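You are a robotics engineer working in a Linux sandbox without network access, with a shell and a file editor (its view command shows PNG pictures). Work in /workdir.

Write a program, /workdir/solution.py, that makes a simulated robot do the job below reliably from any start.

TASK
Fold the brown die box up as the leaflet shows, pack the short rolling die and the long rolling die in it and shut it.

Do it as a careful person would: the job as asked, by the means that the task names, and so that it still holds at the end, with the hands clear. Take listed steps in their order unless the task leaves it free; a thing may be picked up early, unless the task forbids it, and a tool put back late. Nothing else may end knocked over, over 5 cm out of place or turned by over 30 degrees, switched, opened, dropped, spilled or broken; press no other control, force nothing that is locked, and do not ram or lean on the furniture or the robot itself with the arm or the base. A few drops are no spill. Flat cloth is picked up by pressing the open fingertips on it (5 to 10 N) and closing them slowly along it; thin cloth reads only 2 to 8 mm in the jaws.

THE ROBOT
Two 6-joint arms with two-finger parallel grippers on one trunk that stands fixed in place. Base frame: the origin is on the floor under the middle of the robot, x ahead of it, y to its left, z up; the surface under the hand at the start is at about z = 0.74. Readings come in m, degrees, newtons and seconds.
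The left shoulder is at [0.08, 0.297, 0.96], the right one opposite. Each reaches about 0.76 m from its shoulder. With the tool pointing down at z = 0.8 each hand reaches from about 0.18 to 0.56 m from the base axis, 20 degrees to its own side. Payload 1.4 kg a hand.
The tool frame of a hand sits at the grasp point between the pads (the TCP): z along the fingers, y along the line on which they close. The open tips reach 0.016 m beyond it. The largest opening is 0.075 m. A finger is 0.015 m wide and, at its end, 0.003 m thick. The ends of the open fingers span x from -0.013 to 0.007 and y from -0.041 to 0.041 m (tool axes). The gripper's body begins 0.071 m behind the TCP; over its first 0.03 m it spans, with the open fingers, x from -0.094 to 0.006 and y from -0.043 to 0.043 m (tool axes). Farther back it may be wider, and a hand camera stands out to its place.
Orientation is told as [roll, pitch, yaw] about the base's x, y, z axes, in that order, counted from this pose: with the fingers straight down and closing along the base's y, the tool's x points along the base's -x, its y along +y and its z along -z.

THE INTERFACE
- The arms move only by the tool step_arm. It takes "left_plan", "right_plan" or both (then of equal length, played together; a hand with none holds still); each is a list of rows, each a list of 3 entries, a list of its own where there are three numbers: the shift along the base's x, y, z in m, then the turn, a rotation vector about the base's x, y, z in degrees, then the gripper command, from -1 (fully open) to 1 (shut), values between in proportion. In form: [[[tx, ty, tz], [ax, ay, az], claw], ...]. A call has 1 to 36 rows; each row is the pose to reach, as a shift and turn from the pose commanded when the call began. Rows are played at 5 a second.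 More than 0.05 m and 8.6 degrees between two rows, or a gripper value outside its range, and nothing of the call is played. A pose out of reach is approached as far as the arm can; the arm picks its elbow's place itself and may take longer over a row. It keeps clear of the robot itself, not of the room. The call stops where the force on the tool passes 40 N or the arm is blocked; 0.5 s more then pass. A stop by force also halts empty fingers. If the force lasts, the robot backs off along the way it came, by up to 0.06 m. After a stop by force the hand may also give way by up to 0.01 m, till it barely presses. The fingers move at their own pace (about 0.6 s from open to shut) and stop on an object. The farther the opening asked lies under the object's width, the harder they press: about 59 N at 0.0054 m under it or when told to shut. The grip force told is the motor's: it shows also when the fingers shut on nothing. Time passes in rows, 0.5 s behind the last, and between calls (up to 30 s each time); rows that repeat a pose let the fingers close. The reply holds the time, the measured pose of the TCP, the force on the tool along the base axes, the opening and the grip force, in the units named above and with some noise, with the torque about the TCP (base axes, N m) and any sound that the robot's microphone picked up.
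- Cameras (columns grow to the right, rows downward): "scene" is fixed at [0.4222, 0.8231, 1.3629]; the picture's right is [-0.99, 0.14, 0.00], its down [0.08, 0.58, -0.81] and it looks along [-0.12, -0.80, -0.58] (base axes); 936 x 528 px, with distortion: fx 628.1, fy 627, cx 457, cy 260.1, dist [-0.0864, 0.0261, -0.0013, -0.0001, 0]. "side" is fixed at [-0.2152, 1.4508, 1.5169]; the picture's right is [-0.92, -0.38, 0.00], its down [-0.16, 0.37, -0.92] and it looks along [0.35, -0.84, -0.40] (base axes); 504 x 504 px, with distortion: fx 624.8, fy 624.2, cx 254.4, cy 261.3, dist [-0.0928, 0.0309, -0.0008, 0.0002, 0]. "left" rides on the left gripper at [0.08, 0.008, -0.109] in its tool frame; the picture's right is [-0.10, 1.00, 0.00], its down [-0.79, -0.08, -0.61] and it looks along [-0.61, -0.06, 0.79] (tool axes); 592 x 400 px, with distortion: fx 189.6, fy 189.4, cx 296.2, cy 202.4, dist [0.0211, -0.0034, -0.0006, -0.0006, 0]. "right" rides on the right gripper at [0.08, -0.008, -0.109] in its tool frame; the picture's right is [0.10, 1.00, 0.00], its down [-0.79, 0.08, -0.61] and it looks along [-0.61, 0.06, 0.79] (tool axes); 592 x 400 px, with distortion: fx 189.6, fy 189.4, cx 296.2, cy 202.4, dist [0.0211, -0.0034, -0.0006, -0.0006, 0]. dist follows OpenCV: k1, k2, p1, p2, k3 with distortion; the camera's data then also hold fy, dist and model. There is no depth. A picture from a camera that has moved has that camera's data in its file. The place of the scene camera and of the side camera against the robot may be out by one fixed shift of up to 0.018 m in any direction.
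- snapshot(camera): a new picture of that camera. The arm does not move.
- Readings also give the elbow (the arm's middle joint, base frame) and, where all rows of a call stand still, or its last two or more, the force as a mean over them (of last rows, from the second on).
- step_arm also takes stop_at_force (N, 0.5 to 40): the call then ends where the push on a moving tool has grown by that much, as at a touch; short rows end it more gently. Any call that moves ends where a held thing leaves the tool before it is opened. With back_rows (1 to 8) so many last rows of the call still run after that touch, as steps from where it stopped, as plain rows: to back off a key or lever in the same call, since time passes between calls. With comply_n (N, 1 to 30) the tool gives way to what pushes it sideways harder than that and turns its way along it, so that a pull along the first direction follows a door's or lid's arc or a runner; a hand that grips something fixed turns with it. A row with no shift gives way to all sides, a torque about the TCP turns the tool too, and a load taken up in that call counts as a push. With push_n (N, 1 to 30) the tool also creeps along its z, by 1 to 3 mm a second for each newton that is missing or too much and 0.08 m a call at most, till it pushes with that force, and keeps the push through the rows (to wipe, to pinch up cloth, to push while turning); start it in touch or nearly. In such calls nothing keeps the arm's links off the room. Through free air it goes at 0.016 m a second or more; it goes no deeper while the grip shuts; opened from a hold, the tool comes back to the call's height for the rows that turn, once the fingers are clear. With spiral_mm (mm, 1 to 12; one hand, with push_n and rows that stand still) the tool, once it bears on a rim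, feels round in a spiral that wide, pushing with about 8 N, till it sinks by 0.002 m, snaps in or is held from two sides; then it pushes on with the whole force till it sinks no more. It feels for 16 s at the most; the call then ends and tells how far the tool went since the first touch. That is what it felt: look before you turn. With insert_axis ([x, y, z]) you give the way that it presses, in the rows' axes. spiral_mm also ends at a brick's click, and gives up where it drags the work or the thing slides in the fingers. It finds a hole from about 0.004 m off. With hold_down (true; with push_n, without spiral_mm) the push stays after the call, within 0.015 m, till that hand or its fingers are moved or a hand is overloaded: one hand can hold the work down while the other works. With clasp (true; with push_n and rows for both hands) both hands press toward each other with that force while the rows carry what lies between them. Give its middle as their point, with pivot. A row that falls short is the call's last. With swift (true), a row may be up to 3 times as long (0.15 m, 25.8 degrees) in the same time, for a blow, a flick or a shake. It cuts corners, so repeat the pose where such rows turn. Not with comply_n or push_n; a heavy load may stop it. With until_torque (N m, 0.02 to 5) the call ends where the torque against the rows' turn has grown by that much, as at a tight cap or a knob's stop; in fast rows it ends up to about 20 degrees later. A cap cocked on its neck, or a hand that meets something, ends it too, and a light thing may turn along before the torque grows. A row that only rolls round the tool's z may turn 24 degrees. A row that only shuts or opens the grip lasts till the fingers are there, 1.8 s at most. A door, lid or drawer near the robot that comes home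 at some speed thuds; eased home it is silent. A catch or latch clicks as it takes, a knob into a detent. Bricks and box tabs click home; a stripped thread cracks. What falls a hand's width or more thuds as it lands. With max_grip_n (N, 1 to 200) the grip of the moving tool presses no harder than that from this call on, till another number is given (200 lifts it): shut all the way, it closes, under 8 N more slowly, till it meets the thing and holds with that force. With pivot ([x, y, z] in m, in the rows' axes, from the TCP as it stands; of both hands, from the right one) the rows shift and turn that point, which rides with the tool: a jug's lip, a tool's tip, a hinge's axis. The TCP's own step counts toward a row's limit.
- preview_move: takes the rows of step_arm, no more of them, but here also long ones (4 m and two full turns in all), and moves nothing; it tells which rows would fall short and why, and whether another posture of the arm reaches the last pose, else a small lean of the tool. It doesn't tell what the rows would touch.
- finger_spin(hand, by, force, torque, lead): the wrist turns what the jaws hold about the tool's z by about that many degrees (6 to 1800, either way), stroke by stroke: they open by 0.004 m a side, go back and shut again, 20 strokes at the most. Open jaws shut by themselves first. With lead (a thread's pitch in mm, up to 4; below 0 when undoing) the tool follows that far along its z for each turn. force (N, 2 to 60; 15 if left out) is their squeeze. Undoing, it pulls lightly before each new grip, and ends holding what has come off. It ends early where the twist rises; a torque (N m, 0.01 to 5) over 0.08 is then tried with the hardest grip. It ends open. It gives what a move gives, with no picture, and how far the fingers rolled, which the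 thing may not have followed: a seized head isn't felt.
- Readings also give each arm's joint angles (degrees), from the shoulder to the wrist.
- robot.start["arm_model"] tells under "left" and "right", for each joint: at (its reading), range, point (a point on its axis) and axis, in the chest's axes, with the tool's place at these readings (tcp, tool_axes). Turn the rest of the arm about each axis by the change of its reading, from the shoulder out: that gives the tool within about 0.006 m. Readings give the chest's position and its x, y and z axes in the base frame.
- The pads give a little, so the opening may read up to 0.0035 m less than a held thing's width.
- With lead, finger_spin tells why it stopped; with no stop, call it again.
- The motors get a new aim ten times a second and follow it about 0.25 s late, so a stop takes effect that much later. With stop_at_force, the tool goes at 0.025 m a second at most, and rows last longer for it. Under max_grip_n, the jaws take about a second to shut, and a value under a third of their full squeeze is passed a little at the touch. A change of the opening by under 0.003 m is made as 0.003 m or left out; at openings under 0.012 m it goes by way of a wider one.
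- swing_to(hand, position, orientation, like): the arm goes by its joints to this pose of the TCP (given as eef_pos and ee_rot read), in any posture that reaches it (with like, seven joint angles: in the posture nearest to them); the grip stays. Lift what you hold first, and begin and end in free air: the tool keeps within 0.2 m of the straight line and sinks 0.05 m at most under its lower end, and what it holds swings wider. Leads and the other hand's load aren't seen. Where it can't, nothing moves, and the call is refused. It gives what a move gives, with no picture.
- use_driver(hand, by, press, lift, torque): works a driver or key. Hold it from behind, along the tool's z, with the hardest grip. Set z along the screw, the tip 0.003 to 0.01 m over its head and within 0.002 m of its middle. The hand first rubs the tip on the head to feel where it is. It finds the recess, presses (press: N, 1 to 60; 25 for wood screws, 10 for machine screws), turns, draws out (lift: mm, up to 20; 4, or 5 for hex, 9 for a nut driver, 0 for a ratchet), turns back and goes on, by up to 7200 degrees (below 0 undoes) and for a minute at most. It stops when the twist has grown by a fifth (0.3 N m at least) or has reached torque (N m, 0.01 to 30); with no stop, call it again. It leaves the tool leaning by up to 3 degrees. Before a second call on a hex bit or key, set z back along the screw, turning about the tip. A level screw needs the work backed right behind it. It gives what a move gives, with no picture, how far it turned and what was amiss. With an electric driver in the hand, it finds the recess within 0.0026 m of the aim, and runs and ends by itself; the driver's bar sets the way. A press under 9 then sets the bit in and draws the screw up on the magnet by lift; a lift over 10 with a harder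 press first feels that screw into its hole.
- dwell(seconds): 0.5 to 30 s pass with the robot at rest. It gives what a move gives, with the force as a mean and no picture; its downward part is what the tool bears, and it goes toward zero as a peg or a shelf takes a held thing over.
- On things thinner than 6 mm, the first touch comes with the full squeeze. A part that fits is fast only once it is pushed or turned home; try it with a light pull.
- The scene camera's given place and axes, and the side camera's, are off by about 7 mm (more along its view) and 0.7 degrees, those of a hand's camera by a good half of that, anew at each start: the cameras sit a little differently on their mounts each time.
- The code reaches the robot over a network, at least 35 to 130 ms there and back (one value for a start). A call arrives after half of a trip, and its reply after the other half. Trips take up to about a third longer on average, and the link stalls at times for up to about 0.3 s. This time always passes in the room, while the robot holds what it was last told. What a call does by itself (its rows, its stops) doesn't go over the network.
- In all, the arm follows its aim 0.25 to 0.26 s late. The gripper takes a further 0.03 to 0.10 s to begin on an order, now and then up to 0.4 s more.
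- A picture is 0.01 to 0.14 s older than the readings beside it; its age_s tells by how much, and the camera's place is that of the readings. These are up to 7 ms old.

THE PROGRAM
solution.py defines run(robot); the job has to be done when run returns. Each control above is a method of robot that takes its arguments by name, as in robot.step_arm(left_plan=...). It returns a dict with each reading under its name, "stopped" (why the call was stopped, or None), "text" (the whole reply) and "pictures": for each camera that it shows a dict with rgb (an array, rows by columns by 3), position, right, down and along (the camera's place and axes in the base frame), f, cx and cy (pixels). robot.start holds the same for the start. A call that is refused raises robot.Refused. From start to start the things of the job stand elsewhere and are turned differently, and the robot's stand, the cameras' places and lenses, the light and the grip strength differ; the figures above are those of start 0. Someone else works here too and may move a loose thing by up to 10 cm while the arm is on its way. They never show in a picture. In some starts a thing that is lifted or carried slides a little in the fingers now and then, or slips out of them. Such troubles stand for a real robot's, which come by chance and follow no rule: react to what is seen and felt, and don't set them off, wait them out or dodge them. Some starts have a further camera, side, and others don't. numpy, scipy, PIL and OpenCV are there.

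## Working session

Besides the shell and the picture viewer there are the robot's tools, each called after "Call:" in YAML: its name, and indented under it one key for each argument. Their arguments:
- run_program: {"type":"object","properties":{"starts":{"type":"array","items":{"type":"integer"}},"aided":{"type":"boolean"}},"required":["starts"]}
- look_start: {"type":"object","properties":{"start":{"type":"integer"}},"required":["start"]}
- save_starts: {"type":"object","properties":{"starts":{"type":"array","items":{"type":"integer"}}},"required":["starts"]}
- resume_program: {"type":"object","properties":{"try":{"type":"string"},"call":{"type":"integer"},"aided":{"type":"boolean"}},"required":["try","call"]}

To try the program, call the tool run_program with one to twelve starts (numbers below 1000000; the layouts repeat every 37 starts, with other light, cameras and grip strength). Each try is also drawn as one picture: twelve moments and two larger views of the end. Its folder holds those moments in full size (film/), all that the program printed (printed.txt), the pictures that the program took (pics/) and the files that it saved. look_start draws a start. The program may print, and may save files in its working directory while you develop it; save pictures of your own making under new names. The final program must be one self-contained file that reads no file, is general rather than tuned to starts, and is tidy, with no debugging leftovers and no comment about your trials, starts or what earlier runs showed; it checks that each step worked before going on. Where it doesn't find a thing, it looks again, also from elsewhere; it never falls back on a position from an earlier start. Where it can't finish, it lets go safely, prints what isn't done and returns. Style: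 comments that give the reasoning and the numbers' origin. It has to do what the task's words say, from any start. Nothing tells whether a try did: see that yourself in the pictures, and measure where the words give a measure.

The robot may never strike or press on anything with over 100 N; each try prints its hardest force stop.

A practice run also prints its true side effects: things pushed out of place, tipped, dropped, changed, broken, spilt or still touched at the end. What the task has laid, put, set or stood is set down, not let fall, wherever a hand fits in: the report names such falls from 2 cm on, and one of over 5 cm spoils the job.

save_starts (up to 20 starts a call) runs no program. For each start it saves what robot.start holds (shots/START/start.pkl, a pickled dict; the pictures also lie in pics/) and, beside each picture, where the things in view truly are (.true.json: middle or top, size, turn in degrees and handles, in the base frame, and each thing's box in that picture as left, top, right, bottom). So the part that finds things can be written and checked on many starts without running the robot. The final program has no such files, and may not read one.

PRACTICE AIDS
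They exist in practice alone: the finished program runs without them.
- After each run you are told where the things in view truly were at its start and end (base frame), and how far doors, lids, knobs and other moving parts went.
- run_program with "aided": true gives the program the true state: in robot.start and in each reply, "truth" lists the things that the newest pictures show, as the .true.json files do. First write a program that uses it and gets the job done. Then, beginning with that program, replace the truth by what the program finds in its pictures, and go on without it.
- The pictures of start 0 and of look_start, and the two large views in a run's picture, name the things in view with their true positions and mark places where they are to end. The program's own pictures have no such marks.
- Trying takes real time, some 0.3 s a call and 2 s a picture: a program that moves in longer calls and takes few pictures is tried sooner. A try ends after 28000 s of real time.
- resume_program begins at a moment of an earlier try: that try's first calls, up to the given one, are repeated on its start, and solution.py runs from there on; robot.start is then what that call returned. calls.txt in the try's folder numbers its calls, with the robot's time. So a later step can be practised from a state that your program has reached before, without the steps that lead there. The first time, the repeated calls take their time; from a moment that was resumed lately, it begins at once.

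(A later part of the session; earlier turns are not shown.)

Call:
run_program:
  starts: [24,8,1,5,0,6,31,9,10,12,13,15]
  aided: true

```text
start 24: the program ran to its end; ended at 898 s after 372 calls; force stops 0; side effects: none; picture: runs/054_start24/film.png
truly, at the start (base frame, m): brown die box middle [0.524, 0.133, 0.741], turned 92.0 degrees; short rolling die middle [0.4, 0.424, 0.748], turned 173.0 degrees; brown die box inside top [0.522, 0.133, 0.743], turned 92.0 degrees; long rolling die middle [0.391, -0.162, 0.748], turned 169.0 degrees; brown die box right lid wing middle [0.358, 0.219, 0.741], turned to 0.0 degrees (shut 90.0, open 0.0); brown die box right back ear middle [0.439, 0.233, 0.741], turned to 0.0 degrees (shut 90.0, open 0.0); brown die box lid middle [0.363, 0.128, 0.741], turned to -0.0 degrees (shut 90.0, open 0.0); brown die box lid flap middle [0.289, 0.126, 0.741], turned to -0.0 degrees (shut 90.0, open 0.0); brown die box right side middle [0.521, 0.236, 0.741], turned to -0.0 degrees (shut 90.0, open 0.0); brown die box back wall middle [0.441, 0.13, 0.741], turned to -0.0 degrees (shut 90.0, open 0.0); brown die box left lid wing middle [0.362, 0.038, 0.741], turned to 0.0 degrees (shut 90.0, open 0.0); brown die box right front ear middle [0.604, 0.238, 0.741], turned to -0.0 degrees (shut 90.0, open 0.0); brown die box left back ear middle [0.444, 0.027, 0.741], turned to 0.0 degrees (shut 90.0, open 0.0); brown die box front wall middle [0.607, 0.135, 0.741], turned to -0.0 degrees (shut 90.0, open 0.0); brown die box left side middle [0.527, 0.029, 0.741], turned to -0.0 degrees (shut 90.0, open 0.0); brown die box wall top middle [0.637, 0.136, 0.741], turned to -0.0 degrees (shut 90.0, open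 0.0)
truly, at the end (base frame, m): brown die box middle [0.384, 0.001, 0.741], turned -1.0 degrees; short rolling die middle [0.361, 0.025, 0.751], turned -179.0 degrees; brown die box inside top [0.384, 0.003, 0.743], turned -1.0 degrees; long rolling die middle [0.396, -0.015, 0.751], turned 180.0 degrees; brown die box wall top middle [0.383, -0.053, 0.795], turned to 83.2 degrees (shut 90.0, open 0.0); brown die box left back ear middle [0.338, 0.056, 0.768], turned to 89.5 degrees (shut 90.0, open 0.0); brown die box left front ear middle [0.336, -0.051, 0.768], turned to 89.6 degrees (shut 90.0, open 0.0); brown die box front wall middle [0.383, -0.056, 0.768], turned to 89.5 degrees (shut 90.0, open 0.0); brown die box back wall middle [0.386, 0.059, 0.768], turned to 87.7 degrees (shut 90.0, open 0.0); brown die box inner wall middle [0.383, -0.049, 0.769], turned to 96.0 degrees (shut 90.0, open 0.0); brown die box lid flap middle [0.383, -0.044, 0.77], turned to 86.1 degrees (shut 90.0, open 0.0); brown die box right front ear middle [0.43, -0.054, 0.768], turned to 89.6 degrees (shut 90.0, open 0.0); brown die box right back ear middle [0.433, 0.053, 0.768], turned to 89.5 degrees (shut 90.0, open 0.0); brown die box left lid wing middle [0.312, 0.007, 0.774], turned to 89.5 degrees (shut 90.0, open 0.0); brown die box lid middle [0.384, 0.008, 0.793], turned to 93.7 degrees (shut 90.0, open 0.0); brown die box left side middle [0.308, 0.003, 0.768], turned to 89.6 degrees (shut 90.0, open 0.0)
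truly, parts that move: brown die box right lid wing turns from 90 (shut) to 0 (open) degrees: 0 at the start, 0 to 153.3 on the way, 90.9 at the end; brown die box right back ear turns from 90 (shut) to 0 (open) degrees: 0 at the start, -8.1 to 153.3 on the way, 89.5 at the end; brown die box lid turns from 90 (shut) to 0 (open) degrees: -0 at the start, -0.7 to 93.7 on the way, 93.7 at the end; brown die box lid flap turns from 90 (shut) to 0 (open) degrees: -0 at the start, -16.1 to 114.3 on the way, 86.1 at the end; brown die box right side turns from 90 (shut) to 0 (open) degrees: -0 at the start, -0 to 138.6 on the way, 89.6 at the end; brown die box back wall turns from 90 (shut) to 0 (open) degrees: -0 at the start, -0.5 to 90.5 on the way, 87.7 at the end; brown die box left lid wing turns from 90 (shut) to 0 (open) degrees: 0 at the start, 0 to 151 on the way, 89.5 at the end; brown die box right front ear turns from 90 (shut) to 0 (open) degrees: -0 at the start, -8.1 to 152 on the way, 89.6 at the end

start 8: the program ran to its end; ended at 959 s after 405 calls; force stops 0; side effects: none; picture: runs/054_start8/film.png
truly, at the start (base frame, m): brown die box middle [0.288, 0.005, 0.741], turned -127.0 degrees; short rolling die middle [0.249, 0.253, 0.748], turned 108.0 degrees; brown die box inside top [0.289, 0.004, 0.743], turned -127.0 degrees; long rolling die middle [0.37, -0.251, 0.748], turned -175.0 degrees; brown die box left front ear middle [0.285, 0.137, 0.741], turned to -0.0 degrees (shut 90.0, open 0.0); brown die box left side middle [0.351, 0.087, 0.741], turned to -0.0 degrees (shut 90.0, open 0.0); brown die box left back ear middle [0.416, 0.036, 0.741], turned to 0.0 degrees (shut 90.0, open 0.0); brown die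 box right back ear middle [0.291, -0.127, 0.741], turned to 0.0 degrees (shut 90.0, open 0.0); brown die box right lid wing middle [0.363, -0.167, 0.741], turned to 0.0 degrees (shut 90.0, open 0.0); brown die box front wall middle [0.222, 0.055, 0.741], turned to -0.0 degrees (shut 90.0, open 0.0); brown die box wall top middle [0.198, 0.073, 0.741], turned to -0.0 degrees (shut 90.0, open 0.0); brown die box right side middle [0.225, -0.077, 0.741], turned to -0.0 degrees (shut 90.0, open 0.0); brown die box inner wall middle [0.175, 0.091, 0.741], turned to -0.0 degrees (shut 90.0, open 0.0); brown die box back wall middle [0.354, -0.046, 0.741], turned to -0.0 degrees (shut 90.0, open 0.0); brown die box lid middle [0.416, -0.093, 0.741], turned to -0.0 degrees (shut 90.0, open 0.0); brown die box left lid wing middle [0.473, -0.023, 0.741], turned to 0.0 degrees (shut 90.0, open 0.0)
truly, at the end (base frame, m): brown die box middle [0.388, -0.01, 0.741], turned -4.0 degrees; short rolling die middle [0.366, 0.016, 0.751], turned 179.0 degrees; brown die box inside top [0.388, -0.009, 0.743], turned -4.0 degrees; long rolling die middle [0.401, -0.026, 0.751], turned 178.0 degrees; brown die box wall top middle [0.385, -0.064, 0.795], turned to 81.0 degrees (shut 90.0, open 0.0); brown die box left front ear middle [0.338, -0.061, 0.768], turned to 89.6 degrees (shut 90.0, open 0.0); brown die box front wall middle [0.385, -0.067, 0.768], turned to 89.5 degrees (shut 90.0, open 0.0); brown die box inner wall middle [0.385, -0.06, 0.769], turned to 98.1 degrees (shut 90.0, open 0.0); brown die box lid flap middle [0.386, -0.056, 0.771], turned to 86.5 degrees (shut 90.0, open 0.0); leaflet middle [0.639, -0.366, 0.873], turned -100.0 degrees; brown die box left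 back ear middle [0.344, 0.046, 0.768], turned to 89.5 degrees (shut 90.0, open 0.0); brown die box right front ear middle [0.432, -0.067, 0.768], turned to 89.6 degrees (shut 90.0, open 0.0); brown die box back wall middle [0.392, 0.047, 0.768], turned to 87.7 degrees (shut 90.0, open 0.0); brown die box left side middle [0.312, -0.006, 0.768], turned to 89.4 degrees (shut 90.0, open 0.0); brown die box left lid wing middle [0.317, -0.001, 0.775], turned to 89.8 degrees (shut 90.0, open 0.0); brown die box lid middle [0.389, -0.003, 0.794], turned to 93.3 degrees (shut 90.0, open 0.0)
truly, parts that move: brown die box left front ear turns from 90 (shut) to 0 (open) degrees: -0 at the start, -10.8 to 151 on the way, 89.6 at the end; brown die box left side turns from 90 (shut) to 0 (open) degrees: -0 at the start, -0 to 139.9 on the way, 89.4 at the end; brown die box left back ear turns from 90 (shut) to 0 (open) degrees: 0 at the start, -10.8 to 152.4 on the way, 89.5 at the end; brown die box right back ear turns from 90 (shut) to 0 (open) degrees: 0 at the start, -10.8 to 150.3 on the way, 89.5 at the end; brown die box right lid wing turns from 90 (shut) to 0 (open) degrees: 0 at the start, 0 to 152.2 on the way, 90.2 at the end; brown die box front wall turns from 90 (shut) to 0 (open) degrees: -0 at the start, -0 to 90.5 on the way, 89.5 at the end; brown die box wall top turns from 90 (shut) to 0 (open) degrees: -0 at the start, -0 to 99.4 on the way, 81 at the end; brown die box right side turns from 90 (shut) to 0 (open) degrees: -0 at the start, -0 to 139.9 on the way, 89.5 at the end
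Could not pack the long die: the right hand holds 0.0 mm, not 28.

start 1: the program ran to its end; ended at 989 s after 427 calls; force stops 0; side effects: none; picture: runs/054_start1/film.png
truly, at the start (base frame, m): brown die box middle [0.426, 0.063, 0.741], turned -83.0 degrees; short rolling die middle [0.319, 0.271, 0.748], turned -156.0 degrees; brown die box inside top [0.428, 0.063, 0.743], turned -83.0 degrees; long rolling die middle [0.503, -0.161, 0.748], turned -57.0 degrees; brown die box left front ear middle [0.332, 0.155, 0.741], turned to -0.0 degrees (shut 90.0, open 0.0); brown die box left side middle [0.414, 0.165, 0.741], turned to -0.0 degrees (shut 90.0, open 0.0); brown die box left back ear middle [0.496, 0.175, 0.741], turned to 0.0 degrees (shut 90.0, open 0.0); brown die box front wall middle [0.344, 0.053, 0.741], turned to -0.0 degrees (shut 90.0, open 0.0); brown die box wall top middle [0.314, 0.049, 0.741], turned to -0.0 degrees (shut 90.0, open 0.0); brown die box inner wall middle [0.285, 0.045, 0.741], turned to -0.0 degrees (shut 90.0, open 0.0); brown die box back wall middle [0.509, 0.073, 0.741], turned to -0.0 degrees (shut 90.0, open 0.0); brown die box left lid wing middle [0.578, 0.173, 0.741], turned to 0.0 degrees (shut 90.0, open 0.0); brown die box right front ear middle [0.357, -0.05, 0.741], turned to -0.0 degrees (shut 90.0, open 0.0); brown die box right side middle [0.439, -0.04, 0.741], turned to -0.0 degrees (shut 90.0, open 0.0); brown die box lid middle [0.586, 0.082, 0.741], turned to -0.0 degrees (shut 90.0, open 0.0); brown die box right back ear middle [0.521, -0.029, 0.741], turned to 0.0 degrees (shut 90.0, open 0.0)
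truly, at the end (base frame, m): brown die box middle [0.393, 0.0, 0.741], turned -4.0 degrees; short rolling die middle [0.37, 0.026, 0.751], turned 179.0 degrees; brown die box inside top [0.393, 0.002, 0.743], turned -4.0 degrees; long rolling die middle [0.404, -0.017, 0.751], turned -2.0 degrees; brown die box wall top middle [0.389, -0.053, 0.795], turned to 82.2 degrees (shut 90.0, open 0.0); brown die box left back ear middle [0.349, 0.057, 0.768], turned to 89.5 degrees (shut 90.0, open 0.0); brown die box left front ear middle [0.342, -0.05, 0.768], turned to 89.6 degrees (shut 90.0, open 0.0); brown die box front wall middle [0.389, -0.057, 0.768], turned to 89.5 degrees (shut 90.0, open 0.0); brown die box inner wall middle [0.39, -0.05, 0.769], turned to 97.0 degrees (shut 90.0, open 0.0); brown die box back wall middle [0.397, 0.058, 0.768], turned to 87.7 degrees (shut 90.0, open 0.0); brown die box lid flap middle [0.39, -0.045, 0.77], turned to 85.9 degrees (shut 90.0, open 0.0); brown die box right front ear middle [0.437, -0.056, 0.768], turned to 89.6 degrees (shut 90.0, open 0.0); brown die box left lid wing middle [0.321, 0.01, 0.774], turned to 89.1 degrees (shut 90.0, open 0.0); brown die box right back ear middle [0.444, 0.05, 0.768], turned to 89.5 degrees (shut 90.0, open 0.0); brown die box left side middle [0.316, 0.005, 0.768], turned to 89.6 degrees (shut 90.0, open 0.0); brown die box lid middle [0.393, 0.007, 0.793], turned to 93.8 degrees (shut 90.0, open 0.0)
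truly, parts that move: brown die box left front ear turns from 90 (shut) to 0 (open) degrees: -0 at the start, -7.7 to 150.5 on the way, 89.6 at the end; brown die box left side turns from 90 (shut) to 0 (open) degrees: -0 at the start, -0 to 138.4 on the way, 89.6 at the end; brown die box left back ear turns from 90 (shut) to 0 (open) degrees: 0 at the start, -7.7 to 150.5 on the way, 89.5 at the end; brown die box front wall turns from 90 (shut) to 0 (open) degrees: -0 at the start, -0 to 90.7 on the way, 89.5 at the end; brown die box wall top turns from 90 (shut) to 0 (open) degrees: -0 at the start, -0 to 98 on the way, 82.2 at the end; brown die box inner wall turns from 90 (shut) to 0 (open) degrees: -0 at the start, -3 to 110.7 on the way, 97 at the end; brown die box back wall turns from 90 (shut) to 0 (open) degrees: -0 at the start, -1.7 to 90.5 on the way, 87.7 at the end; brown die box left lid wing turns from 90 (shut) to 0 (open) degrees: 0 at the start, 0 to 151.1 on the way, 89.1 at the end
Could not shut the lid: the lid does not stay shut.

start 5: the program ran to its end; ended at 931 s after 391 calls; force stops 0; side effects: none; picture: runs/054_start5/film.png
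truly, at the start (base frame, m): brown die box middle [0.402, -0.012, 0.741], turned 156.0 degrees; short rolling die middle [0.33, 0.218, 0.748], turned -132.0 degrees; brown die box inside top [0.401, -0.013, 0.743], turned 156.0 degrees; long rolling die middle [0.344, -0.31, 0.748], turned 36.0 degrees; brown die box right front ear middle [0.341, 0.106, 0.741], turned to -0.0 degrees (shut 90.0, open 0.0); brown die box right side middle [0.308, 0.03, 0.741], turned to -0.0 degrees (shut 90.0, open 0.0); brown die box front wall middle [0.436, 0.064, 0.741], turned to -0.0 degrees (shut 90.0, open 0.0); brown die box wall top middle [0.448, 0.092, 0.741], turned to -0.0 degrees (shut 90.0, open 0.0); brown die box inner wall middle [0.46, 0.119, 0.741], turned to -0.0 degrees (shut 90.0, open 0.0); brown die box right back ear middle [0.274, -0.045, 0.741], turned to 0.0 degrees (shut 90.0, open 0.0); brown die box back wall middle [0.368, -0.088, 0.741], turned to -0.0 degrees (shut 90.0, open 0.0); brown die box right lid wing middle [0.252, -0.124, 0.741], turned to 0.0 degrees (shut 90.0, open 0.0); brown die box left front ear middle [0.53, 0.022, 0.741], turned to -0.0 degrees (shut 90.0, open 0.0); brown die box lid middle [0.336, -0.159, 0.741], turned to -0.0 degrees (shut 90.0, open 0.0); brown die box left side middle [0.496, -0.054, 0.741], turned to -0.0 degrees (shut 90.0, open 0.0); brown die box lid flap middle [0.306, -0.226, 0.741], turned to -0.0 degrees (shut 90.0, open 0.0)
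truly, at the end (base frame, m): brown die box middle [0.394, 0.002, 0.741], turned -1.0 degrees; short rolling die middle [0.376, 0.029, 0.751], turned -179.0 degrees; brown die box inside top [0.394, 0.003, 0.743], turned -1.0 degrees; long rolling die middle [0.409, -0.014, 0.751], turned 1.0 degrees; brown die box wall top middle [0.393, -0.052, 0.795], turned to 82.7 degrees (shut 90.0, open 0.0); brown die box left back ear middle [0.348, 0.056, 0.768], turned to 89.5 degrees (shut 90.0, open 0.0); brown die box left front ear middle [0.345, -0.051, 0.768], turned to 89.6 degrees (shut 90.0, open 0.0); brown die box front wall middle [0.393, -0.055, 0.768], turned to 89.5 degrees (shut 90.0, open 0.0); leaflet middle [0.642, -0.419, 0.873], turned -104.0 degrees; brown die box back wall middle [0.396, 0.059, 0.768], turned to 87.7 degrees (shut 90.0, open 0.0); brown die box inner wall middle [0.393, -0.048, 0.769], turned to 96.5 degrees (shut 90.0, open 0.0); brown die box lid flap middle [0.393, -0.044, 0.771], turned to 86.6 degrees (shut 90.0, open 0.0); brown die box right front ear middle [0.44, -0.053, 0.768], turned to 89.6 degrees (shut 90.0, open 0.0); brown die box right back ear middle [0.443, 0.054, 0.768], turned to 89.6 degrees (shut 90.0, open 0.0); brown die box left lid wing middle [0.322, 0.008, 0.775], turned to 89.9 degrees (shut 90.0, open 0.0); brown die box lid middle [0.394, 0.009, 0.794], turned to 93.2 degrees (shut 90.0, open 0.0)
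truly, parts that move: brown die box right front ear turns from 90 (shut) to 0 (open) degrees: -0 at the start, -10.1 to 153.4 on the way, 89.6 at the end; brown die box right side turns from 90 (shut) to 0 (open) degrees: -0 at the start, -0 to 139.5 on the way, 88.9 at the end; brown die box front wall turns from 90 (shut) to 0 (open) degrees: -0 at the start, -0 to 90.5 on the way, 89.5 at the end; brown die box wall top turns from 90 (shut) to 0 (open) degrees: -0 at the start, -0 to 98.5 on the way, 82.7 at the end; brown die box inner wall turns from 90 (shut) to 0 (open) degrees: -0 at the start, -3.7 to 110.1 on the way, 96.5 at the end; brown die box right back ear turns from 90 (shut) to 0 (open) degrees: 0 at the start, -10 to 152.8 on the way, 89.6 at the end; brown die box back wall turns from 90 (shut) to 0 (open) degrees: -0 at the start, -1.7 to 90.5 on the way, 87.7 at the end; brown die box right lid wing turns from 90 (shut) to 0 (open) degrees: 0 at the start, 0 to 152.7 on the way, 90.3 at the end

start 0: the program ran to its end; ended at 969 s after 419 calls; force stops 0; side effects: none; picture: runs/054_start0/film.png
truly, at the start (base frame, m): brown die box middle [0.365, 0.113, 0.741], turned -54.0 degrees; short rolling die middle [0.38, 0.362, 0.748], turned 167.0 degrees; brown die box inside top [0.366, 0.114, 0.743], turned -54.0 degrees; long rolling die middle [0.387, -0.211, 0.748], turned 27.0 degrees; brown die box inner wall middle [0.249, 0.029, 0.741], turned to -0.0 degrees (shut 90.0, open 0.0); brown die box right front ear middle [0.358, -0.019, 0.741], turned to -0.0 degrees (shut 90.0, open 0.0); brown die box wall top middle [0.273, 0.047, 0.741], turned to -0.0 degrees (shut 90.0, open 0.0); brown die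 box left side middle [0.305, 0.197, 0.741], turned to -0.0 degrees (shut 90.0, open 0.0); brown die box left back ear middle [0.372, 0.245, 0.741], turned to 0.0 degrees (shut 90.0, open 0.0); brown die box front wall middle [0.297, 0.064, 0.741], turned to -0.0 degrees (shut 90.0, open 0.0); brown die box left front ear middle [0.238, 0.148, 0.741], turned to -0.0 degrees (shut 90.0, open 0.0); brown die box left lid wing middle [0.445, 0.283, 0.741], turned to 0.0 degrees (shut 90.0, open 0.0); brown die box right side middle [0.425, 0.029, 0.741], turned to -0.0 degrees (shut 90.0, open 0.0); brown die box back wall middle [0.432, 0.162, 0.741], turned to -0.0 degrees (shut 90.0, open 0.0); brown die box lid middle [0.496, 0.207, 0.741], turned to -0.0 degrees (shut 90.0, open 0.0); brown die box right back ear middle [0.492, 0.078, 0.741], turned to 0.0 degrees (shut 90.0, open 0.0)
truly, at the end (base frame, m): brown die box middle [0.388, -0.006, 0.741], turned -1.0 degrees; short rolling die middle [0.367, 0.02, 0.751], turned -180.0 degrees; brown die box inside top [0.388, -0.005, 0.743], turned -1.0 degrees; long rolling die middle [0.401, -0.023, 0.751], turned 0.0 degrees; brown die box wall top middle [0.387, -0.06, 0.795], turned to 84.1 degrees (shut 90.0, open 0.0); brown die box left front ear middle [0.34, -0.059, 0.768], turned to 89.6 degrees (shut 90.0, open 0.0); brown die box left back ear middle [0.342, 0.048, 0.768], turned to 89.5 degrees (shut 90.0, open 0.0); brown die box front wall middle [0.387, -0.063, 0.768], turned to 89.5 degrees (shut 90.0, open 0.0); brown die box back wall middle [0.39, 0.051, 0.768], turned to 87.7 degrees (shut 90.0, open 0.0); brown die box inner wall middle [0.387, -0.056, 0.769], turned to 95.1 degrees (shut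 90.0, open 0.0); brown die box lid flap middle [0.387, -0.051, 0.768], turned to 85.3 degrees (shut 90.0, open 0.0); brown die box right front ear middle [0.434, -0.061, 0.768], turned to 89.6 degrees (shut 90.0, open 0.0); brown die box right back ear middle [0.437, 0.046, 0.768], turned to 89.5 degrees (shut 90.0, open 0.0); brown die box left lid wing middle [0.316, 0.0, 0.773], turned to 90.2 degrees (shut 90.0, open 0.0); brown die box lid middle [0.388, 0.001, 0.792], turned to 94.5 degrees (shut 90.0, open 0.0); brown die box left side middle [0.312, -0.005, 0.768], turned to 89.7 degrees (shut 90.0, open 0.0)
truly, parts that move: brown die box inner wall turns from 90 (shut) to 0 (open) degrees: -0 at the start, -3.7 to 110.2 on the way, 95.1 at the end; brown die box right front ear turns from 90 (shut) to 0 (open) degrees: -0 at the start, -13.4 to 156.4 on the way, 89.6 at the end; brown die box wall top turns from 90 (shut) to 0 (open) degrees: -0 at the start, -0 to 109.1 on the way, 84.1 at the end; brown die box left side turns from 90 (shut) to 0 (open) degrees: -0 at the start, -0 to 139.7 on the way, 89.7 at the end; brown die box left back ear turns from 90 (shut) to 0 (open) degrees: 0 at the start, -10.4 to 151.2 on the way, 89.5 at the end; brown die box front wall turns from 90 (shut) to 0 (open) degrees: -0 at the start, -0.1 to 90.5 on the way, 89.5 at the end; brown die box left front ear turns from 90 (shut) to 0 (open) degrees: -0 at the start, -10.5 to 153.9 on the way, 89.6 at the end; brown die box left lid wing turns from 90 (shut) to 0 (open) degrees: 0 at the start, 0 to 152.1 on the way, 90.2 at the end
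Could not stand the lid up: the back wall stands at only 31 degrees.
While backing off: the left hand does not reach [ 357.  278. 1008.]

start 6: the program ran to its end; ended at 944 s after 396 calls; force stops 0; side effects: none; picture: runs/054_start6/film.png
truly, at the start (base frame, m): brown die box middle [0.493, 0.129, 0.741], turned -37.0 degrees; short rolling die middle [0.63, 0.411, 0.748], turned 35.0 degrees; brown die box inside top [0.494, 0.13, 0.743], turned -37.0 degrees; long rolling die middle [0.581, -0.168, 0.748], turned 84.0 degrees; brown die box left lid wing middle [0.52, 0.314, 0.741], turned to 0.0 degrees (shut 90.0, open 0.0); brown die box left back ear middle [0.461, 0.257, 0.741], turned to 0.0 degrees (shut 90.0, open 0.0)
truly, at the end (base frame, m): brown die box middle [0.393, -0.003, 0.741], turned -2.0 degrees; short rolling die middle [0.368, 0.022, 0.751], turned -2.0 degrees; brown die box inside top [0.393, -0.001, 0.743], turned -2.0 degrees; long rolling die middle [0.407, -0.02, 0.751], turned 177.0 degrees; brown die box wall top middle [0.391, -0.057, 0.795], turned to 85.9 degrees (shut 90.0, open 0.0); brown die box left front ear middle [0.344, -0.055, 0.768], turned to 89.6 degrees (shut 90.0, open 0.0); brown die box front wall middle [0.391, -0.06, 0.768], turned to 89.5 degrees (shut 90.0, open 0.0); brown die box left back ear middle [0.348, 0.052, 0.768], turned to 89.5 degrees (shut 90.0, open 0.0); brown die box inner wall middle [0.391, -0.053, 0.769], turned to 93.3 degrees (shut 90.0, open 0.0); brown die box lid flap middle [0.391, -0.048, 0.77], turned to 86.0 degrees (shut 90.0, open 0.0); brown die box back wall middle [0.395, 0.054, 0.768], turned to 87.7 degrees (shut 90.0, open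 0.0); brown die box right front ear middle [0.438, -0.058, 0.768], turned to 89.6 degrees (shut 90.0, open 0.0); brown die box right back ear middle [0.443, 0.048, 0.768], turned to 89.5 degrees (shut 90.0, open 0.0); brown die box left lid wing middle [0.321, 0.004, 0.774], turned to 90.3 degrees (shut 90.0, open 0.0); brown die box left side middle [0.316, 0.0, 0.768], turned to 89.6 degrees (shut 90.0, open 0.0); brown die box lid middle [0.393, 0.004, 0.793], turned to 93.8 degrees (shut 90.0, open 0.0)
truly, parts that move: brown die box left lid wing turns from 90 (shut) to 0 (open) degrees: 0 at the start, 0 to 152.4 on the way, 90.3 at the end; brown die box left back ear turns from 90 (shut) to 0 (open) degrees: 0 at the start, -9.2 to 151 on the way, 89.5 at the end; brown die box left side turns from 90 (shut) to 0 (open) degrees: -0 at the start, -0 to 139.1 on the way, 89.6 at the end; brown die box left front ear turns from 90 (shut) to 0 (open) degrees: -0 at the start, -9.3 to 149.7 on the way, 89.6 at the end; brown die box back wall turns from 90 (shut) to 0 (open) degrees: -0 at the start, -0.5 to 90.5 on the way, 87.7 at the end; brown die box lid turns from 90 (shut) to 0 (open) degrees: -0 at the start, -0.6 to 93.8 on the way, 93.8 at the end; brown die box front wall turns from 90 (shut) to 0 (open) degrees: -0 at the start, -0.1 to 90.5 on the way, 89.5 at the end; brown die box wall top turns from 90 (shut) to 0 (open) degrees: -0 at the start, -0 to 110.2 on the way, 85.9 at the end
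Could not move the short die aside: the left hand holds 0.0 mm, not 28.

start 31: the program ran to its end; ended at 1020 s after 438 calls; force stops 0; side effects: none; picture: runs/054_start31/film.png
truly, at the start (base frame, m): brown die box middle [0.363, 0.276, 0.741], turned 3.0 degrees; short rolling die middle [0.205, 0.41, 0.748], turned -43.0 degrees; brown die box inside top [0.363, 0.277, 0.743], turned 3.0 degrees; long rolling die middle [0.33, -0.037, 0.748], turned 23.0 degrees; brown die box inner wall middle [0.37, 0.133, 0.741], turned to -0.0 degrees (shut 90.0, open 0.0); brown die box left front ear middle [0.264, 0.188, 0.741], turned to -0.0 degrees (shut 90.0, open 0.0); brown die box wall top middle [0.369, 0.163, 0.741], turned to -0.0 degrees (shut 90.0, open 0.0); brown die box left back ear middle [0.256, 0.353, 0.741], turned to 0.0 degrees (shut 90.0, open 0.0); brown die box left side middle [0.26, 0.27, 0.741], turned to -0.0 degrees (shut 90.0, open 0.0); brown die box front wall middle [0.367, 0.192, 0.741], turned to -0.0 degrees (shut 90.0, open 0.0); brown die box back wall middle [0.359, 0.359, 0.741], turned to -0.0 degrees (shut 90.0, open 0.0); brown die box left lid wing middle [0.264, 0.435, 0.741], turned to 0.0 degrees (shut 90.0, open 0.0); brown die box lid middle [0.355, 0.437, 0.741], turned to -0.0 degrees (shut 90.0, open 0.0); brown die box right back ear middle [0.462, 0.363, 0.741], turned to 0.0 degrees (shut 90.0, open 0.0); brown die box right side middle [0.466, 0.281, 0.741], turned to -0.0 degrees (shut 90.0, open 0.0); brown die box right front ear middle [0.47, 0.198, 0.741], turned to -0.0 degrees (shut 90.0, open 0.0)
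truly, at the end (base frame, m): brown die box middle [0.419, -0.034, 0.741], turned 8.0 degrees; short rolling die middle [0.389, -0.013, 0.751], turned 9.0 degrees; brown die box inside top [0.419, -0.032, 0.743], turned 8.0 degrees; long rolling die middle [0.435, -0.047, 0.751], turned 9.0 degrees; brown die box left front ear middle [0.379, -0.093, 0.768], turned to 89.6 degrees (shut 90.0, open 0.0); brown die box wall top middle [0.426, -0.087, 0.795], turned to 80.0 degrees (shut 90.0, open 0.0); brown die box front wall middle [0.427, -0.09, 0.768], turned to 89.6 degrees (shut 90.0, open 0.0); brown die box inner wall middle [0.426, -0.083, 0.769], turned to 99.1 degrees (shut 90.0, open 0.0); brown die box lid flap middle [0.425, -0.078, 0.769], turned to 85.6 degrees (shut 90.0, open 0.0); brown die box left side middle [0.343, -0.044, 0.768], turned to 89.7 degrees (shut 90.0, open 0.0); brown die box left lid wing middle [0.347, -0.039, 0.774], turned to 89.4 degrees (shut 90.0, open 0.0); brown die box right front ear middle [0.473, -0.08, 0.768], turned to 89.6 degrees (shut 90.0, open 0.0); brown die box lid middle [0.418, -0.027, 0.793], turned to 94.2 degrees (shut 90.0, open 0.0); brown die box left back ear middle [0.365, 0.013, 0.768], turned to 89.5 degrees (shut 90.0, open 0.0); brown die box back wall middle [0.411, 0.024, 0.768], turned to 87.7 degrees (shut 90.0, open 0.0); brown die box right back ear middle [0.458, 0.026, 0.768], turned to 89.5 degrees (shut 90.0, open 0.0)
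truly, parts that move: brown die box inner wall turns from 90 (shut) to 0 (open) degrees: -0 at the start, -5.7 to 111.9 on the way, 99.1 at the end; brown die box left front ear turns from 90 (shut) to 0 (open) degrees: -0 at the start, -10.5 to 151.9 on the way, 89.6 at the end; brown die box wall top turns from 90 (shut) to 0 (open) degrees: -0 at the start, -0 to 94 on the way, 80 at the end; brown die box left back ear turns from 90 (shut) to 0 (open) degrees: 0 at the start, -10.5 to 153.4 on the way, 89.5 at the end; brown die box left side turns from 90 (shut) to 0 (open) degrees: -0 at the start, -0 to 139.7 on the way, 89.7 at the end; brown die box front wall turns from 90 (shut) to 0 (open) degrees: -0 at the start, -0.1 to 91 on the way, 89.6 at the end; brown die box back wall turns from 90 (shut) to 0 (open) degrees: -0 at the start, -0.5 to 90.5 on the way, 87.7 at the end; brown die box left lid wing turns from 90 (shut) to 0 (open) degrees: 0 at the start, 0 to 151.1 on the way, 89.4 at the end
Could not raise and lock the front wall: the tabs have not clicked home.

start 9: the program ran to its end; ended at 930 s after 402 calls; force stops 0; side effects: none; picture: runs/054_start9/film.png
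truly, at the start (base frame, m): brown die box middle [0.496, 0.068, 0.741], turned -57.0 degrees; short rolling die middle [0.251, 0.085, 0.748], turned -126.0 degrees; brown die box inside top [0.497, 0.069, 0.743], turned -57.0 degrees; long rolling die middle [0.301, -0.196, 0.748], turned 107.0 degrees; brown die box left front ear middle [0.37, 0.109, 0.741], turned to -0.0 degrees (shut 90.0, open 0.0); brown die box left side middle [0.439, 0.154, 0.741], turned to -0.0 degrees (shut 90.0, open 0.0); brown die box wall top middle [0.401, 0.006, 0.741], turned to -0.0 degrees (shut 90.0, open 0.0); brown die box inner wall middle [0.377, -0.01, 0.741], turned to -0.0 degrees (shut 90.0, open 0.0); brown die box front wall middle [0.426, 0.022, 0.741], turned to -0.0 degrees (shut 90.0, open 0.0); brown die box left back ear middle [0.508, 0.2, 0.741], turned to 0.0 degrees (shut 90.0, open 0.0); brown die box right front ear middle [0.484, -0.063, 0.741], turned to -0.0 degrees (shut 90.0, open 0.0); brown die box back wall middle [0.565, 0.114, 0.741], turned to -0.0 degrees (shut 90.0, open 0.0); brown die box right side middle [0.553, -0.018, 0.741], turned to -0.0 degrees (shut 90.0, open 0.0); brown die box left lid wing middle [0.583, 0.234, 0.741], turned to 0.0 degrees (shut 90.0, open 0.0); brown die box right back ear middle [0.621, 0.028, 0.741], turned to 0.0 degrees (shut 90.0, open 0.0); brown die box lid middle [0.631, 0.157, 0.741], turned to -0.0 degrees (shut 90.0, open 0.0)
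truly, at the end (base frame, m): brown die box middle [0.392, 0.004, 0.741], turned -4.0 degrees; short rolling die middle [0.371, 0.031, 0.751], turned 177.0 degrees; brown die box inside top [0.392, 0.005, 0.743], turned -4.0 degrees; long rolling die middle [0.403, -0.013, 0.751], turned -4.0 degrees; brown die box wall top middle [0.388, -0.05, 0.795], turned to 80.1 degrees (shut 90.0, open 0.0); brown die box left back ear middle [0.349, 0.061, 0.768], turned to 89.5 degrees (shut 90.0, open 0.0); brown die box left front ear middle [0.341, -0.046, 0.768], turned to 89.6 degrees (shut 90.0, open 0.0); brown die box front wall middle [0.388, -0.053, 0.768], turned to 89.6 degrees (shut 90.0, open 0.0); brown die box back wall middle [0.396, 0.061, 0.768], turned to 87.7 degrees (shut 90.0, open 0.0); brown die box inner wall middle [0.388, -0.046, 0.769], turned to 99.1 degrees (shut 90.0, open 0.0); brown die box lid flap middle [0.388, -0.041, 0.77], turned to 86.1 degrees (shut 90.0, open 0.0); brown die box right front ear middle [0.435, -0.053, 0.768], turned to 89.6 degrees (shut 90.0, open 0.0); brown die box left lid wing middle [0.32, 0.014, 0.774], turned to 89.6 degrees (shut 90.0, open 0.0); brown die box right back ear middle [0.443, 0.053, 0.768], turned to 89.5 degrees (shut 90.0, open 0.0); brown die box left side middle [0.315, 0.01, 0.768], turned to 89.5 degrees (shut 90.0, open 0.0); brown die box lid middle [0.393, 0.011, 0.793], turned to 93.7 degrees (shut 90.0, open 0.0)
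truly, parts that move: brown die box left front ear turns from 90 (shut) to 0 (open) degrees: -0 at the start, -11 to 154 on the way, 89.6 at the end; brown die box left side turns from 90 (shut) to 0 (open) degrees: -0 at the start, -0 to 140 on the way, 89.5 at the end; brown die box wall top turns from 90 (shut) to 0 (open) degrees: -0 at the start, -0 to 98.2 on the way, 80.1 at the end; brown die box inner wall turns from 90 (shut) to 0 (open) degrees: -0 at the start, -3.2 to 110 on the way, 99.1 at the end; brown die box front wall turns from 90 (shut) to 0 (open) degrees: -0 at the start, -0 to 90.5 on the way, 89.6 at the end; brown die box left back ear turns from 90 (shut) to 0 (open) degrees: 0 at the start, -11 to 153.3 on the way, 89.5 at the end; brown die box right front ear turns from 90 (shut) to 0 (open) degrees: -0 at the start, -10.5 to 155.3 on the way, 89.6 at the end; brown die box back wall turns from 90 (shut) to 0 (open) degrees: -0 at the start, -0.5 to 90.5 on the way, 87.7 at the end
Could not move the short die aside: the left hand holds 0.0 mm, not 28.

start 10: the program ran to its end; ended at 915 s after 392 calls; force stops 0; side effects: none; picture: runs/054_start10/film.png
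truly, at the start (base frame, m): brown die box middle [0.472, -0.058, 0.741], turned -103.0 degrees; short rolling die middle [0.382, 0.154, 0.748], turned 70.0 degrees; brown die box inside top [0.474, -0.059, 0.743], turned -103.0 degrees; long rolling die middle [0.562, -0.303, 0.748], turned 76.0 degrees
truly, at the end (base frame, m): brown die box middle [0.392, -0.01, 0.741], turned 0.0 degrees; short rolling die middle [0.37, 0.018, 0.751], turned 179.0 degrees; brown die box inside top [0.392, -0.009, 0.743], turned 0.0 degrees; long rolling die middle [0.404, -0.026, 0.751], turned 0.0 degrees; brown die box wall top middle [0.391, -0.064, 0.795], turned to 83.5 degrees (shut 90.0, open 0.0); brown die box left front ear middle [0.344, -0.063, 0.768], turned to 89.6 degrees (shut 90.0, open 0.0); brown die box front wall middle [0.391, -0.067, 0.768], turned to 89.5 degrees (shut 90.0, open 0.0); brown die box inner wall middle [0.391, -0.06, 0.769], turned to 95.7 degrees (shut 90.0, open 0.0); brown die box left back ear middle [0.345, 0.044, 0.768], turned to 89.5 degrees (shut 90.0, open 0.0); brown die box lid flap middle [0.391, -0.056, 0.771], turned to 86.7 degrees (shut 90.0, open 0.0); brown die box back wall middle [0.392, 0.047, 0.768], turned to 87.7 degrees (shut 90.0, open 0.0); brown die box right front ear middle [0.438, -0.064, 0.768], turned to 89.6 degrees (shut 90.0, open 0.0); brown die box left side middle [0.315, -0.01, 0.768], turned to 89.4 degrees (shut 90.0, open 0.0); brown die box left lid wing middle [0.319, -0.005, 0.775], turned to 89.3 degrees (shut 90.0, open 0.0); brown die box right back ear middle [0.439, 0.043, 0.768], turned to 89.5 degrees (shut 90.0, open 0.0); brown die box lid middle [0.392, -0.003, 0.794], turned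 to 93.1 degrees (shut 90.0, open 0.0)
truly, parts that move: brown die box right front ear turns from 90 (shut) to 0 (open) degrees: -0 at the start, -10.5 to 151.7 on the way, 89.6 at the end; brown die box right side turns from 90 (shut) to 0 (open) degrees: -0 at the start, -0 to 139.7 on the way, 90.2 at the end; brown die box right back ear turns from 90 (shut) to 0 (open) degrees: 0 at the start, -10.5 to 158.4 on the way, 89.5 at the end; brown die box left front ear turns from 90 (shut) to 0 (open) degrees: -0 at the start, -10.2 to 153.3 on the way, 89.6 at the end; brown die box wall top turns from 90 (shut) to 0 (open) degrees: -0 at the start, -0 to 102.3 on the way, 83.5 at the end; brown die box inner wall turns from 90 (shut) to 0 (open) degrees: -0 at the start, -7.2 to 107.2 on the way, 95.7 at the end; brown die box front wall turns from 90 (shut) to 0 (open) degrees: -0 at the start, -0 to 91.3 on the way, 89.5 at the end; brown die box right lid wing turns from 90 (shut) to 0 (open) degrees: 0 at the start, 0 to 152.5 on the way, 90.5 at the end

start 12: the program ran to its end; ended at 997 s after 442 calls; force stops 0; side effects: none; picture: runs/054_start12/film.png
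truly, at the start (base frame, m): brown die box middle [0.465, -0.078, 0.741], turned -120.0 degrees; short rolling die middle [0.382, 0.107, 0.748], turned -16.0 degrees; brown die box inside top [0.467, -0.078, 0.743], turned -120.0 degrees; long rolling die middle [0.502, -0.313, 0.748], turned -159.0 degrees; brown die box right side middle [0.414, -0.167, 0.741], turned to -0.0 degrees (shut 90.0, open 0.0); brown die box right back ear middle [0.485, -0.208, 0.741], turned to 0.0 degrees (shut 90.0, open 0.0)
truly, at the end (base frame, m): brown die box middle [0.39, 0.003, 0.741], turned -4.0 degrees; short rolling die middle [0.366, 0.028, 0.751], turned 1.0 degrees; brown die box inside top [0.391, 0.004, 0.743], turned -4.0 degrees; long rolling die middle [0.4, -0.015, 0.751], turned 179.0 degrees; brown die box left back ear middle [0.346, 0.059, 0.768], turned to 89.5 degrees (shut 90.0, open 0.0); brown die box wall top middle [0.387, -0.051, 0.795], turned to 81.6 degrees (shut 90.0, open 0.0); brown die box left front ear middle [0.34, -0.048, 0.768], turned to 89.6 degrees (shut 90.0, open 0.0); brown die box front wall middle [0.387, -0.054, 0.768], turned to 89.5 degrees (shut 90.0, open 0.0); brown die box back wall middle [0.394, 0.06, 0.768], turned to 87.6 degrees (shut 90.0, open 0.0); brown die box inner wall middle [0.387, -0.047, 0.769], turned to 97.6 degrees (shut 90.0, open 0.0); brown die box lid flap middle [0.388, -0.042, 0.772], turned to 87.2 degrees (shut 90.0, open 0.0); brown die box right front ear middle [0.435, -0.054, 0.768], turned to 89.6 degrees (shut 90.0, open 0.0); brown die box left lid wing middle [0.319, 0.012, 0.775], turned to 89.7 degrees (shut 90.0, open 0.0); brown die box right back ear middle [0.441, 0.053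, 0.768], turned to 89.5 degrees (shut 90.0, open 0.0); brown die box left side middle [0.314, 0.007, 0.768], turned to 89.4 degrees (shut 90.0, open 0.0); brown die box lid middle [0.391, 0.01, 0.794], turned to 92.5 degrees (shut 90.0, open 0.0)
truly, parts that move: brown die box right side turns from 90 (shut) to 0 (open) degrees: -0 at the start, -0 to 139 on the way, 89.1 at the end; brown die box right back ear turns from 90 (shut) to 0 (open) degrees: 0 at the start, -8.8 to 152.7 on the way, 89.5 at the end; brown die box right front ear turns from 90 (shut) to 0 (open) degrees: -0 at the start, -8.9 to 150.6 on the way, 89.6 at the end; brown die box right lid wing turns from 90 (shut) to 0 (open) degrees: 0 at the start, 0 to 153.1 on the way, 90.8 at the end; brown die box front wall turns from 90 (shut) to 0 (open) degrees: -0 at the start, -0.1 to 91.5 on the way, 89.5 at the end; brown die box wall top turns from 90 (shut) to 0 (open) degrees: -0 at the start, -0 to 103.9 on the way, 81.6 at the end; brown die box left front ear turns from 90 (shut) to 0 (open) degrees: -0 at the start, -8.8 to 152.8 on the way, 89.6 at the end; brown die box back wall turns from 90 (shut) to 0 (open) degrees: -0 at the start, -0.6 to 90.5 on the way, 87.6 at the end
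Could not pack the long die: the right hand holds 0.0 mm, not 28.
Could not pack the long die: the die is not seen in the box.
While backing off: the right hand does not reach [420.   9. 881.]
Could not pack the long die: the die has got into the box.

start 13: the program ran to its end; ended at 931 s after 402 calls; force stops 0; side effects: none; picture: runs/054_start13/film.png
truly, at the start (base frame, m): brown die box middle [0.464, 0.046, 0.741], turned 87.0 degrees; short rolling die middle [0.33, 0.235, 0.748], turned -157.0 degrees; brown die box inside top [0.462, 0.046, 0.743], turned 87.0 degrees; long rolling die middle [0.48, -0.147, 0.748], turned -144.0 degrees; brown die box right lid wing middle [0.306, 0.146, 0.741], turned to 0.0 degrees (shut 90.0, open 0.0); brown die box lid middle [0.303, 0.056, 0.741], turned to -0.0 degrees (shut 90.0, open 0.0); brown die box right back ear middle [0.388, 0.154, 0.741], turned to 0.0 degrees (shut 90.0, open 0.0); brown die box lid flap middle [0.23, 0.06, 0.741], turned to -0.0 degrees (shut 90.0, open 0.0); brown die box back wall middle [0.381, 0.051, 0.741], turned to -0.0 degrees (shut 90.0, open 0.0); brown die box right side middle [0.47, 0.149, 0.741], turned to -0.0 degrees (shut 90.0, open 0.0); brown die box left lid wing middle [0.295, -0.035, 0.741], turned to 0.0 degrees (shut 90.0, open 0.0); brown die box left back ear middle [0.375, -0.052, 0.741], turned to 0.0 degrees (shut 90.0, open 0.0); brown die box left side middle [0.458, -0.057, 0.741], turned to -0.0 degrees (shut 90.0, open 0.0); brown die box right front ear middle [0.552, 0.144, 0.741], turned to -0.0 degrees (shut 90.0, open 0.0); brown die box front wall middle [0.547, 0.041, 0.741], turned to -0.0 degrees (shut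 90.0, open 0.0); brown die box wall top middle [0.577, 0.039, 0.741], turned to -0.0 degrees (shut 90.0, open 0.0)
truly, at the end (base frame, m): brown die box middle [0.393, -0.005, 0.741], turned -1.0 degrees; short rolling die middle [0.371, 0.021, 0.751], turned 179.0 degrees; brown die box inside top [0.393, -0.004, 0.743], turned -1.0 degrees; long rolling die middle [0.405, -0.023, 0.751], turned 180.0 degrees; brown die box wall top middle [0.392, -0.059, 0.795], turned to 83.2 degrees (shut 90.0, open 0.0); brown die box left front ear middle [0.345, -0.058, 0.768], turned to 89.6 degrees (shut 90.0, open 0.0); brown die box left back ear middle [0.347, 0.049, 0.768], turned to 89.5 degrees (shut 90.0, open 0.0); brown die box front wall middle [0.392, -0.062, 0.768], turned to 89.5 degrees (shut 90.0, open 0.0); brown die box back wall middle [0.394, 0.052, 0.768], turned to 87.7 degrees (shut 90.0, open 0.0); brown die box inner wall middle [0.392, -0.055, 0.769], turned to 96.0 degrees (shut 90.0, open 0.0); brown die box lid flap middle [0.392, -0.051, 0.769], turned to 85.4 degrees (shut 90.0, open 0.0); brown die box right front ear middle [0.439, -0.06, 0.768], turned to 89.6 degrees (shut 90.0, open 0.0); brown die box right back ear middle [0.441, 0.047, 0.768], turned to 89.5 degrees (shut 90.0, open 0.0); brown die box left lid wing middle [0.321, 0.001, 0.774], turned to 89.4 degrees (shut 90.0, open 0.0); brown die box left side middle [0.316, -0.004, 0.768], turned to 89.7 degrees (shut 90.0, open 0.0); brown die box lid middle [0.393, 0.002, 0.792], turned to 94.4 degrees (shut 90.0, open 0.0)
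truly, parts that move: brown die box right lid wing turns from 90 (shut) to 0 (open) degrees: 0 at the start, 0 to 152.8 on the way, 90.7 at the end; brown die box lid turns from 90 (shut) to 0 (open) degrees: -0 at the start, -1.2 to 94.4 on the way, 94.4 at the end; brown die box right back ear turns from 90 (shut) to 0 (open) degrees: 0 at the start, -10.6 to 151 on the way, 89.5 at the end; brown die box lid flap turns from 90 (shut) to 0 (open) degrees: -0 at the start, -13.6 to 114.1 on the way, 85.4 at the end; brown die box back wall turns from 90 (shut) to 0 (open) degrees: -0 at the start, -0.5 to 90.5 on the way, 87.7 at the end; brown die box right side turns from 90 (shut) to 0 (open) degrees: -0 at the start, -0 to 139.8 on the way, 89.8 at the end; brown die box left lid wing turns from 90 (shut) to 0 (open) degrees: 0 at the start, 0 to 150.7 on the way, 89.4 at the end; brown die box left back ear turns from 90 (shut) to 0 (open) degrees: 0 at the start, -10.2 to 152.5 on the way, 89.5 at the end

start 15: the program ran to its end; ended at 936 s after 386 calls; force stops 0; side effects: none; picture: runs/054_start15/film.png
truly, at the start (base frame, m): brown die box middle [0.395, 0.083, 0.741], turned -86.0 degrees; short rolling die middle [0.39, 0.341, 0.748], turned 163.0 degrees; brown die box inside top [0.397, 0.083, 0.743], turned -86.0 degrees; long rolling die middle [0.332, -0.185, 0.748], turned 48.0 degrees; brown die box left front ear middle [0.306, 0.18, 0.741], turned to -0.0 degrees (shut 90.0, open 0.0); brown die box left side middle [0.389, 0.185, 0.741], turned to -0.0 degrees (shut 90.0, open 0.0); brown die box right front ear middle [0.319, -0.026, 0.741], turned to -0.0 degrees (shut 90.0, open 0.0); brown die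 box front wall middle [0.312, 0.077, 0.741], turned to -0.0 degrees (shut 90.0, open 0.0); brown die box inner wall middle [0.253, 0.073, 0.741], turned to -0.0 degrees (shut 90.0, open 0.0); brown die box left back ear middle [0.471, 0.191, 0.741], turned to 0.0 degrees (shut 90.0, open 0.0); brown die box wall top middle [0.282, 0.075, 0.741], turned to -0.0 degrees (shut 90.0, open 0.0); brown die box right side middle [0.402, -0.02, 0.741], turned to -0.0 degrees (shut 90.0, open 0.0); brown die box back wall middle [0.478, 0.088, 0.741], turned to -0.0 degrees (shut 90.0, open 0.0); brown die box right back ear middle [0.484, -0.015, 0.741], turned to 0.0 degrees (shut 90.0, open 0.0); brown die box left lid wing middle [0.553, 0.184, 0.741], turned to 0.0 degrees (shut 90.0, open 0.0); brown die box lid middle [0.556, 0.093, 0.741], turned to -0.0 degrees (shut 90.0, open 0.0)
truly, at the end (base frame, m): brown die box middle [0.39, -0.002, 0.741], turned -3.0 degrees; short rolling die middle [0.366, 0.023, 0.751], turned 179.0 degrees; brown die box inside top [0.39, 0.0, 0.743], turned -3.0 degrees; long rolling die middle [0.401, -0.019, 0.751], turned -2.0 degrees; brown die box wall top middle [0.386, -0.055, 0.795], turned to 82.0 degrees (shut 90.0, open 0.0); brown die box left back ear middle [0.346, 0.054, 0.768], turned to 89.5 degrees (shut 90.0, open 0.0); brown die box left front ear middle [0.339, -0.052, 0.768], turned to 89.6 degrees (shut 90.0, open 0.0); brown die box front wall middle [0.386, -0.059, 0.768], turned to 89.5 degrees (shut 90.0, open 0.0); brown die box back wall middle [0.393, 0.055, 0.768], turned to 87.8 degrees (shut 90.0, open 0.0); brown die box inner wall middle [0.387, -0.052, 0.769], turned to 97.1 degrees (shut 90.0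, open 0.0); brown die box lid flap middle [0.387, -0.047, 0.767], turned to 84.7 degrees (shut 90.0, open 0.0); brown die box right front ear middle [0.434, -0.058, 0.768], turned to 89.6 degrees (shut 90.0, open 0.0); brown die box right back ear middle [0.44, 0.048, 0.768], turned to 89.5 degrees (shut 90.0, open 0.0); brown die box left lid wing middle [0.318, 0.008, 0.773], turned to 89.8 degrees (shut 90.0, open 0.0); brown die box left side middle [0.313, 0.003, 0.768], turned to 89.8 degrees (shut 90.0, open 0.0); brown die box lid middle [0.39, 0.005, 0.792], turned to 95.0 degrees (shut 90.0, open 0.0)
truly, parts that move: brown die box left front ear turns from 90 (shut) to 0 (open) degrees: -0 at the start, -8.6 to 152.6 on the way, 89.6 at the end; brown die box left side turns from 90 (shut) to 0 (open) degrees: -0 at the start, -0 to 138.8 on the way, 89.8 at the end; brown die box right front ear turns from 90 (shut) to 0 (open) degrees: -0 at the start, -11.3 to 151 on the way, 89.6 at the end; brown die box front wall turns from 90 (shut) to 0 (open) degrees: -0 at the start, -0 to 90.7 on the way, 89.5 at the end; brown die box inner wall turns from 90 (shut) to 0 (open) degrees: -0 at the start, -7.1 to 111.9 on the way, 97.1 at the end; brown die box left back ear turns from 90 (shut) to 0 (open) degrees: 0 at the start, -8.5 to 150.8 on the way, 89.5 at the end; brown die box wall top turns from 90 (shut) to 0 (open) degrees: -0 at the start, -0 to 110.7 on the way, 82 at the end; brown die box right side turns from 90 (shut) to 0 (open) degrees: -0 at the start, -0 to 140.1 on the way, 89.7 at the end
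```

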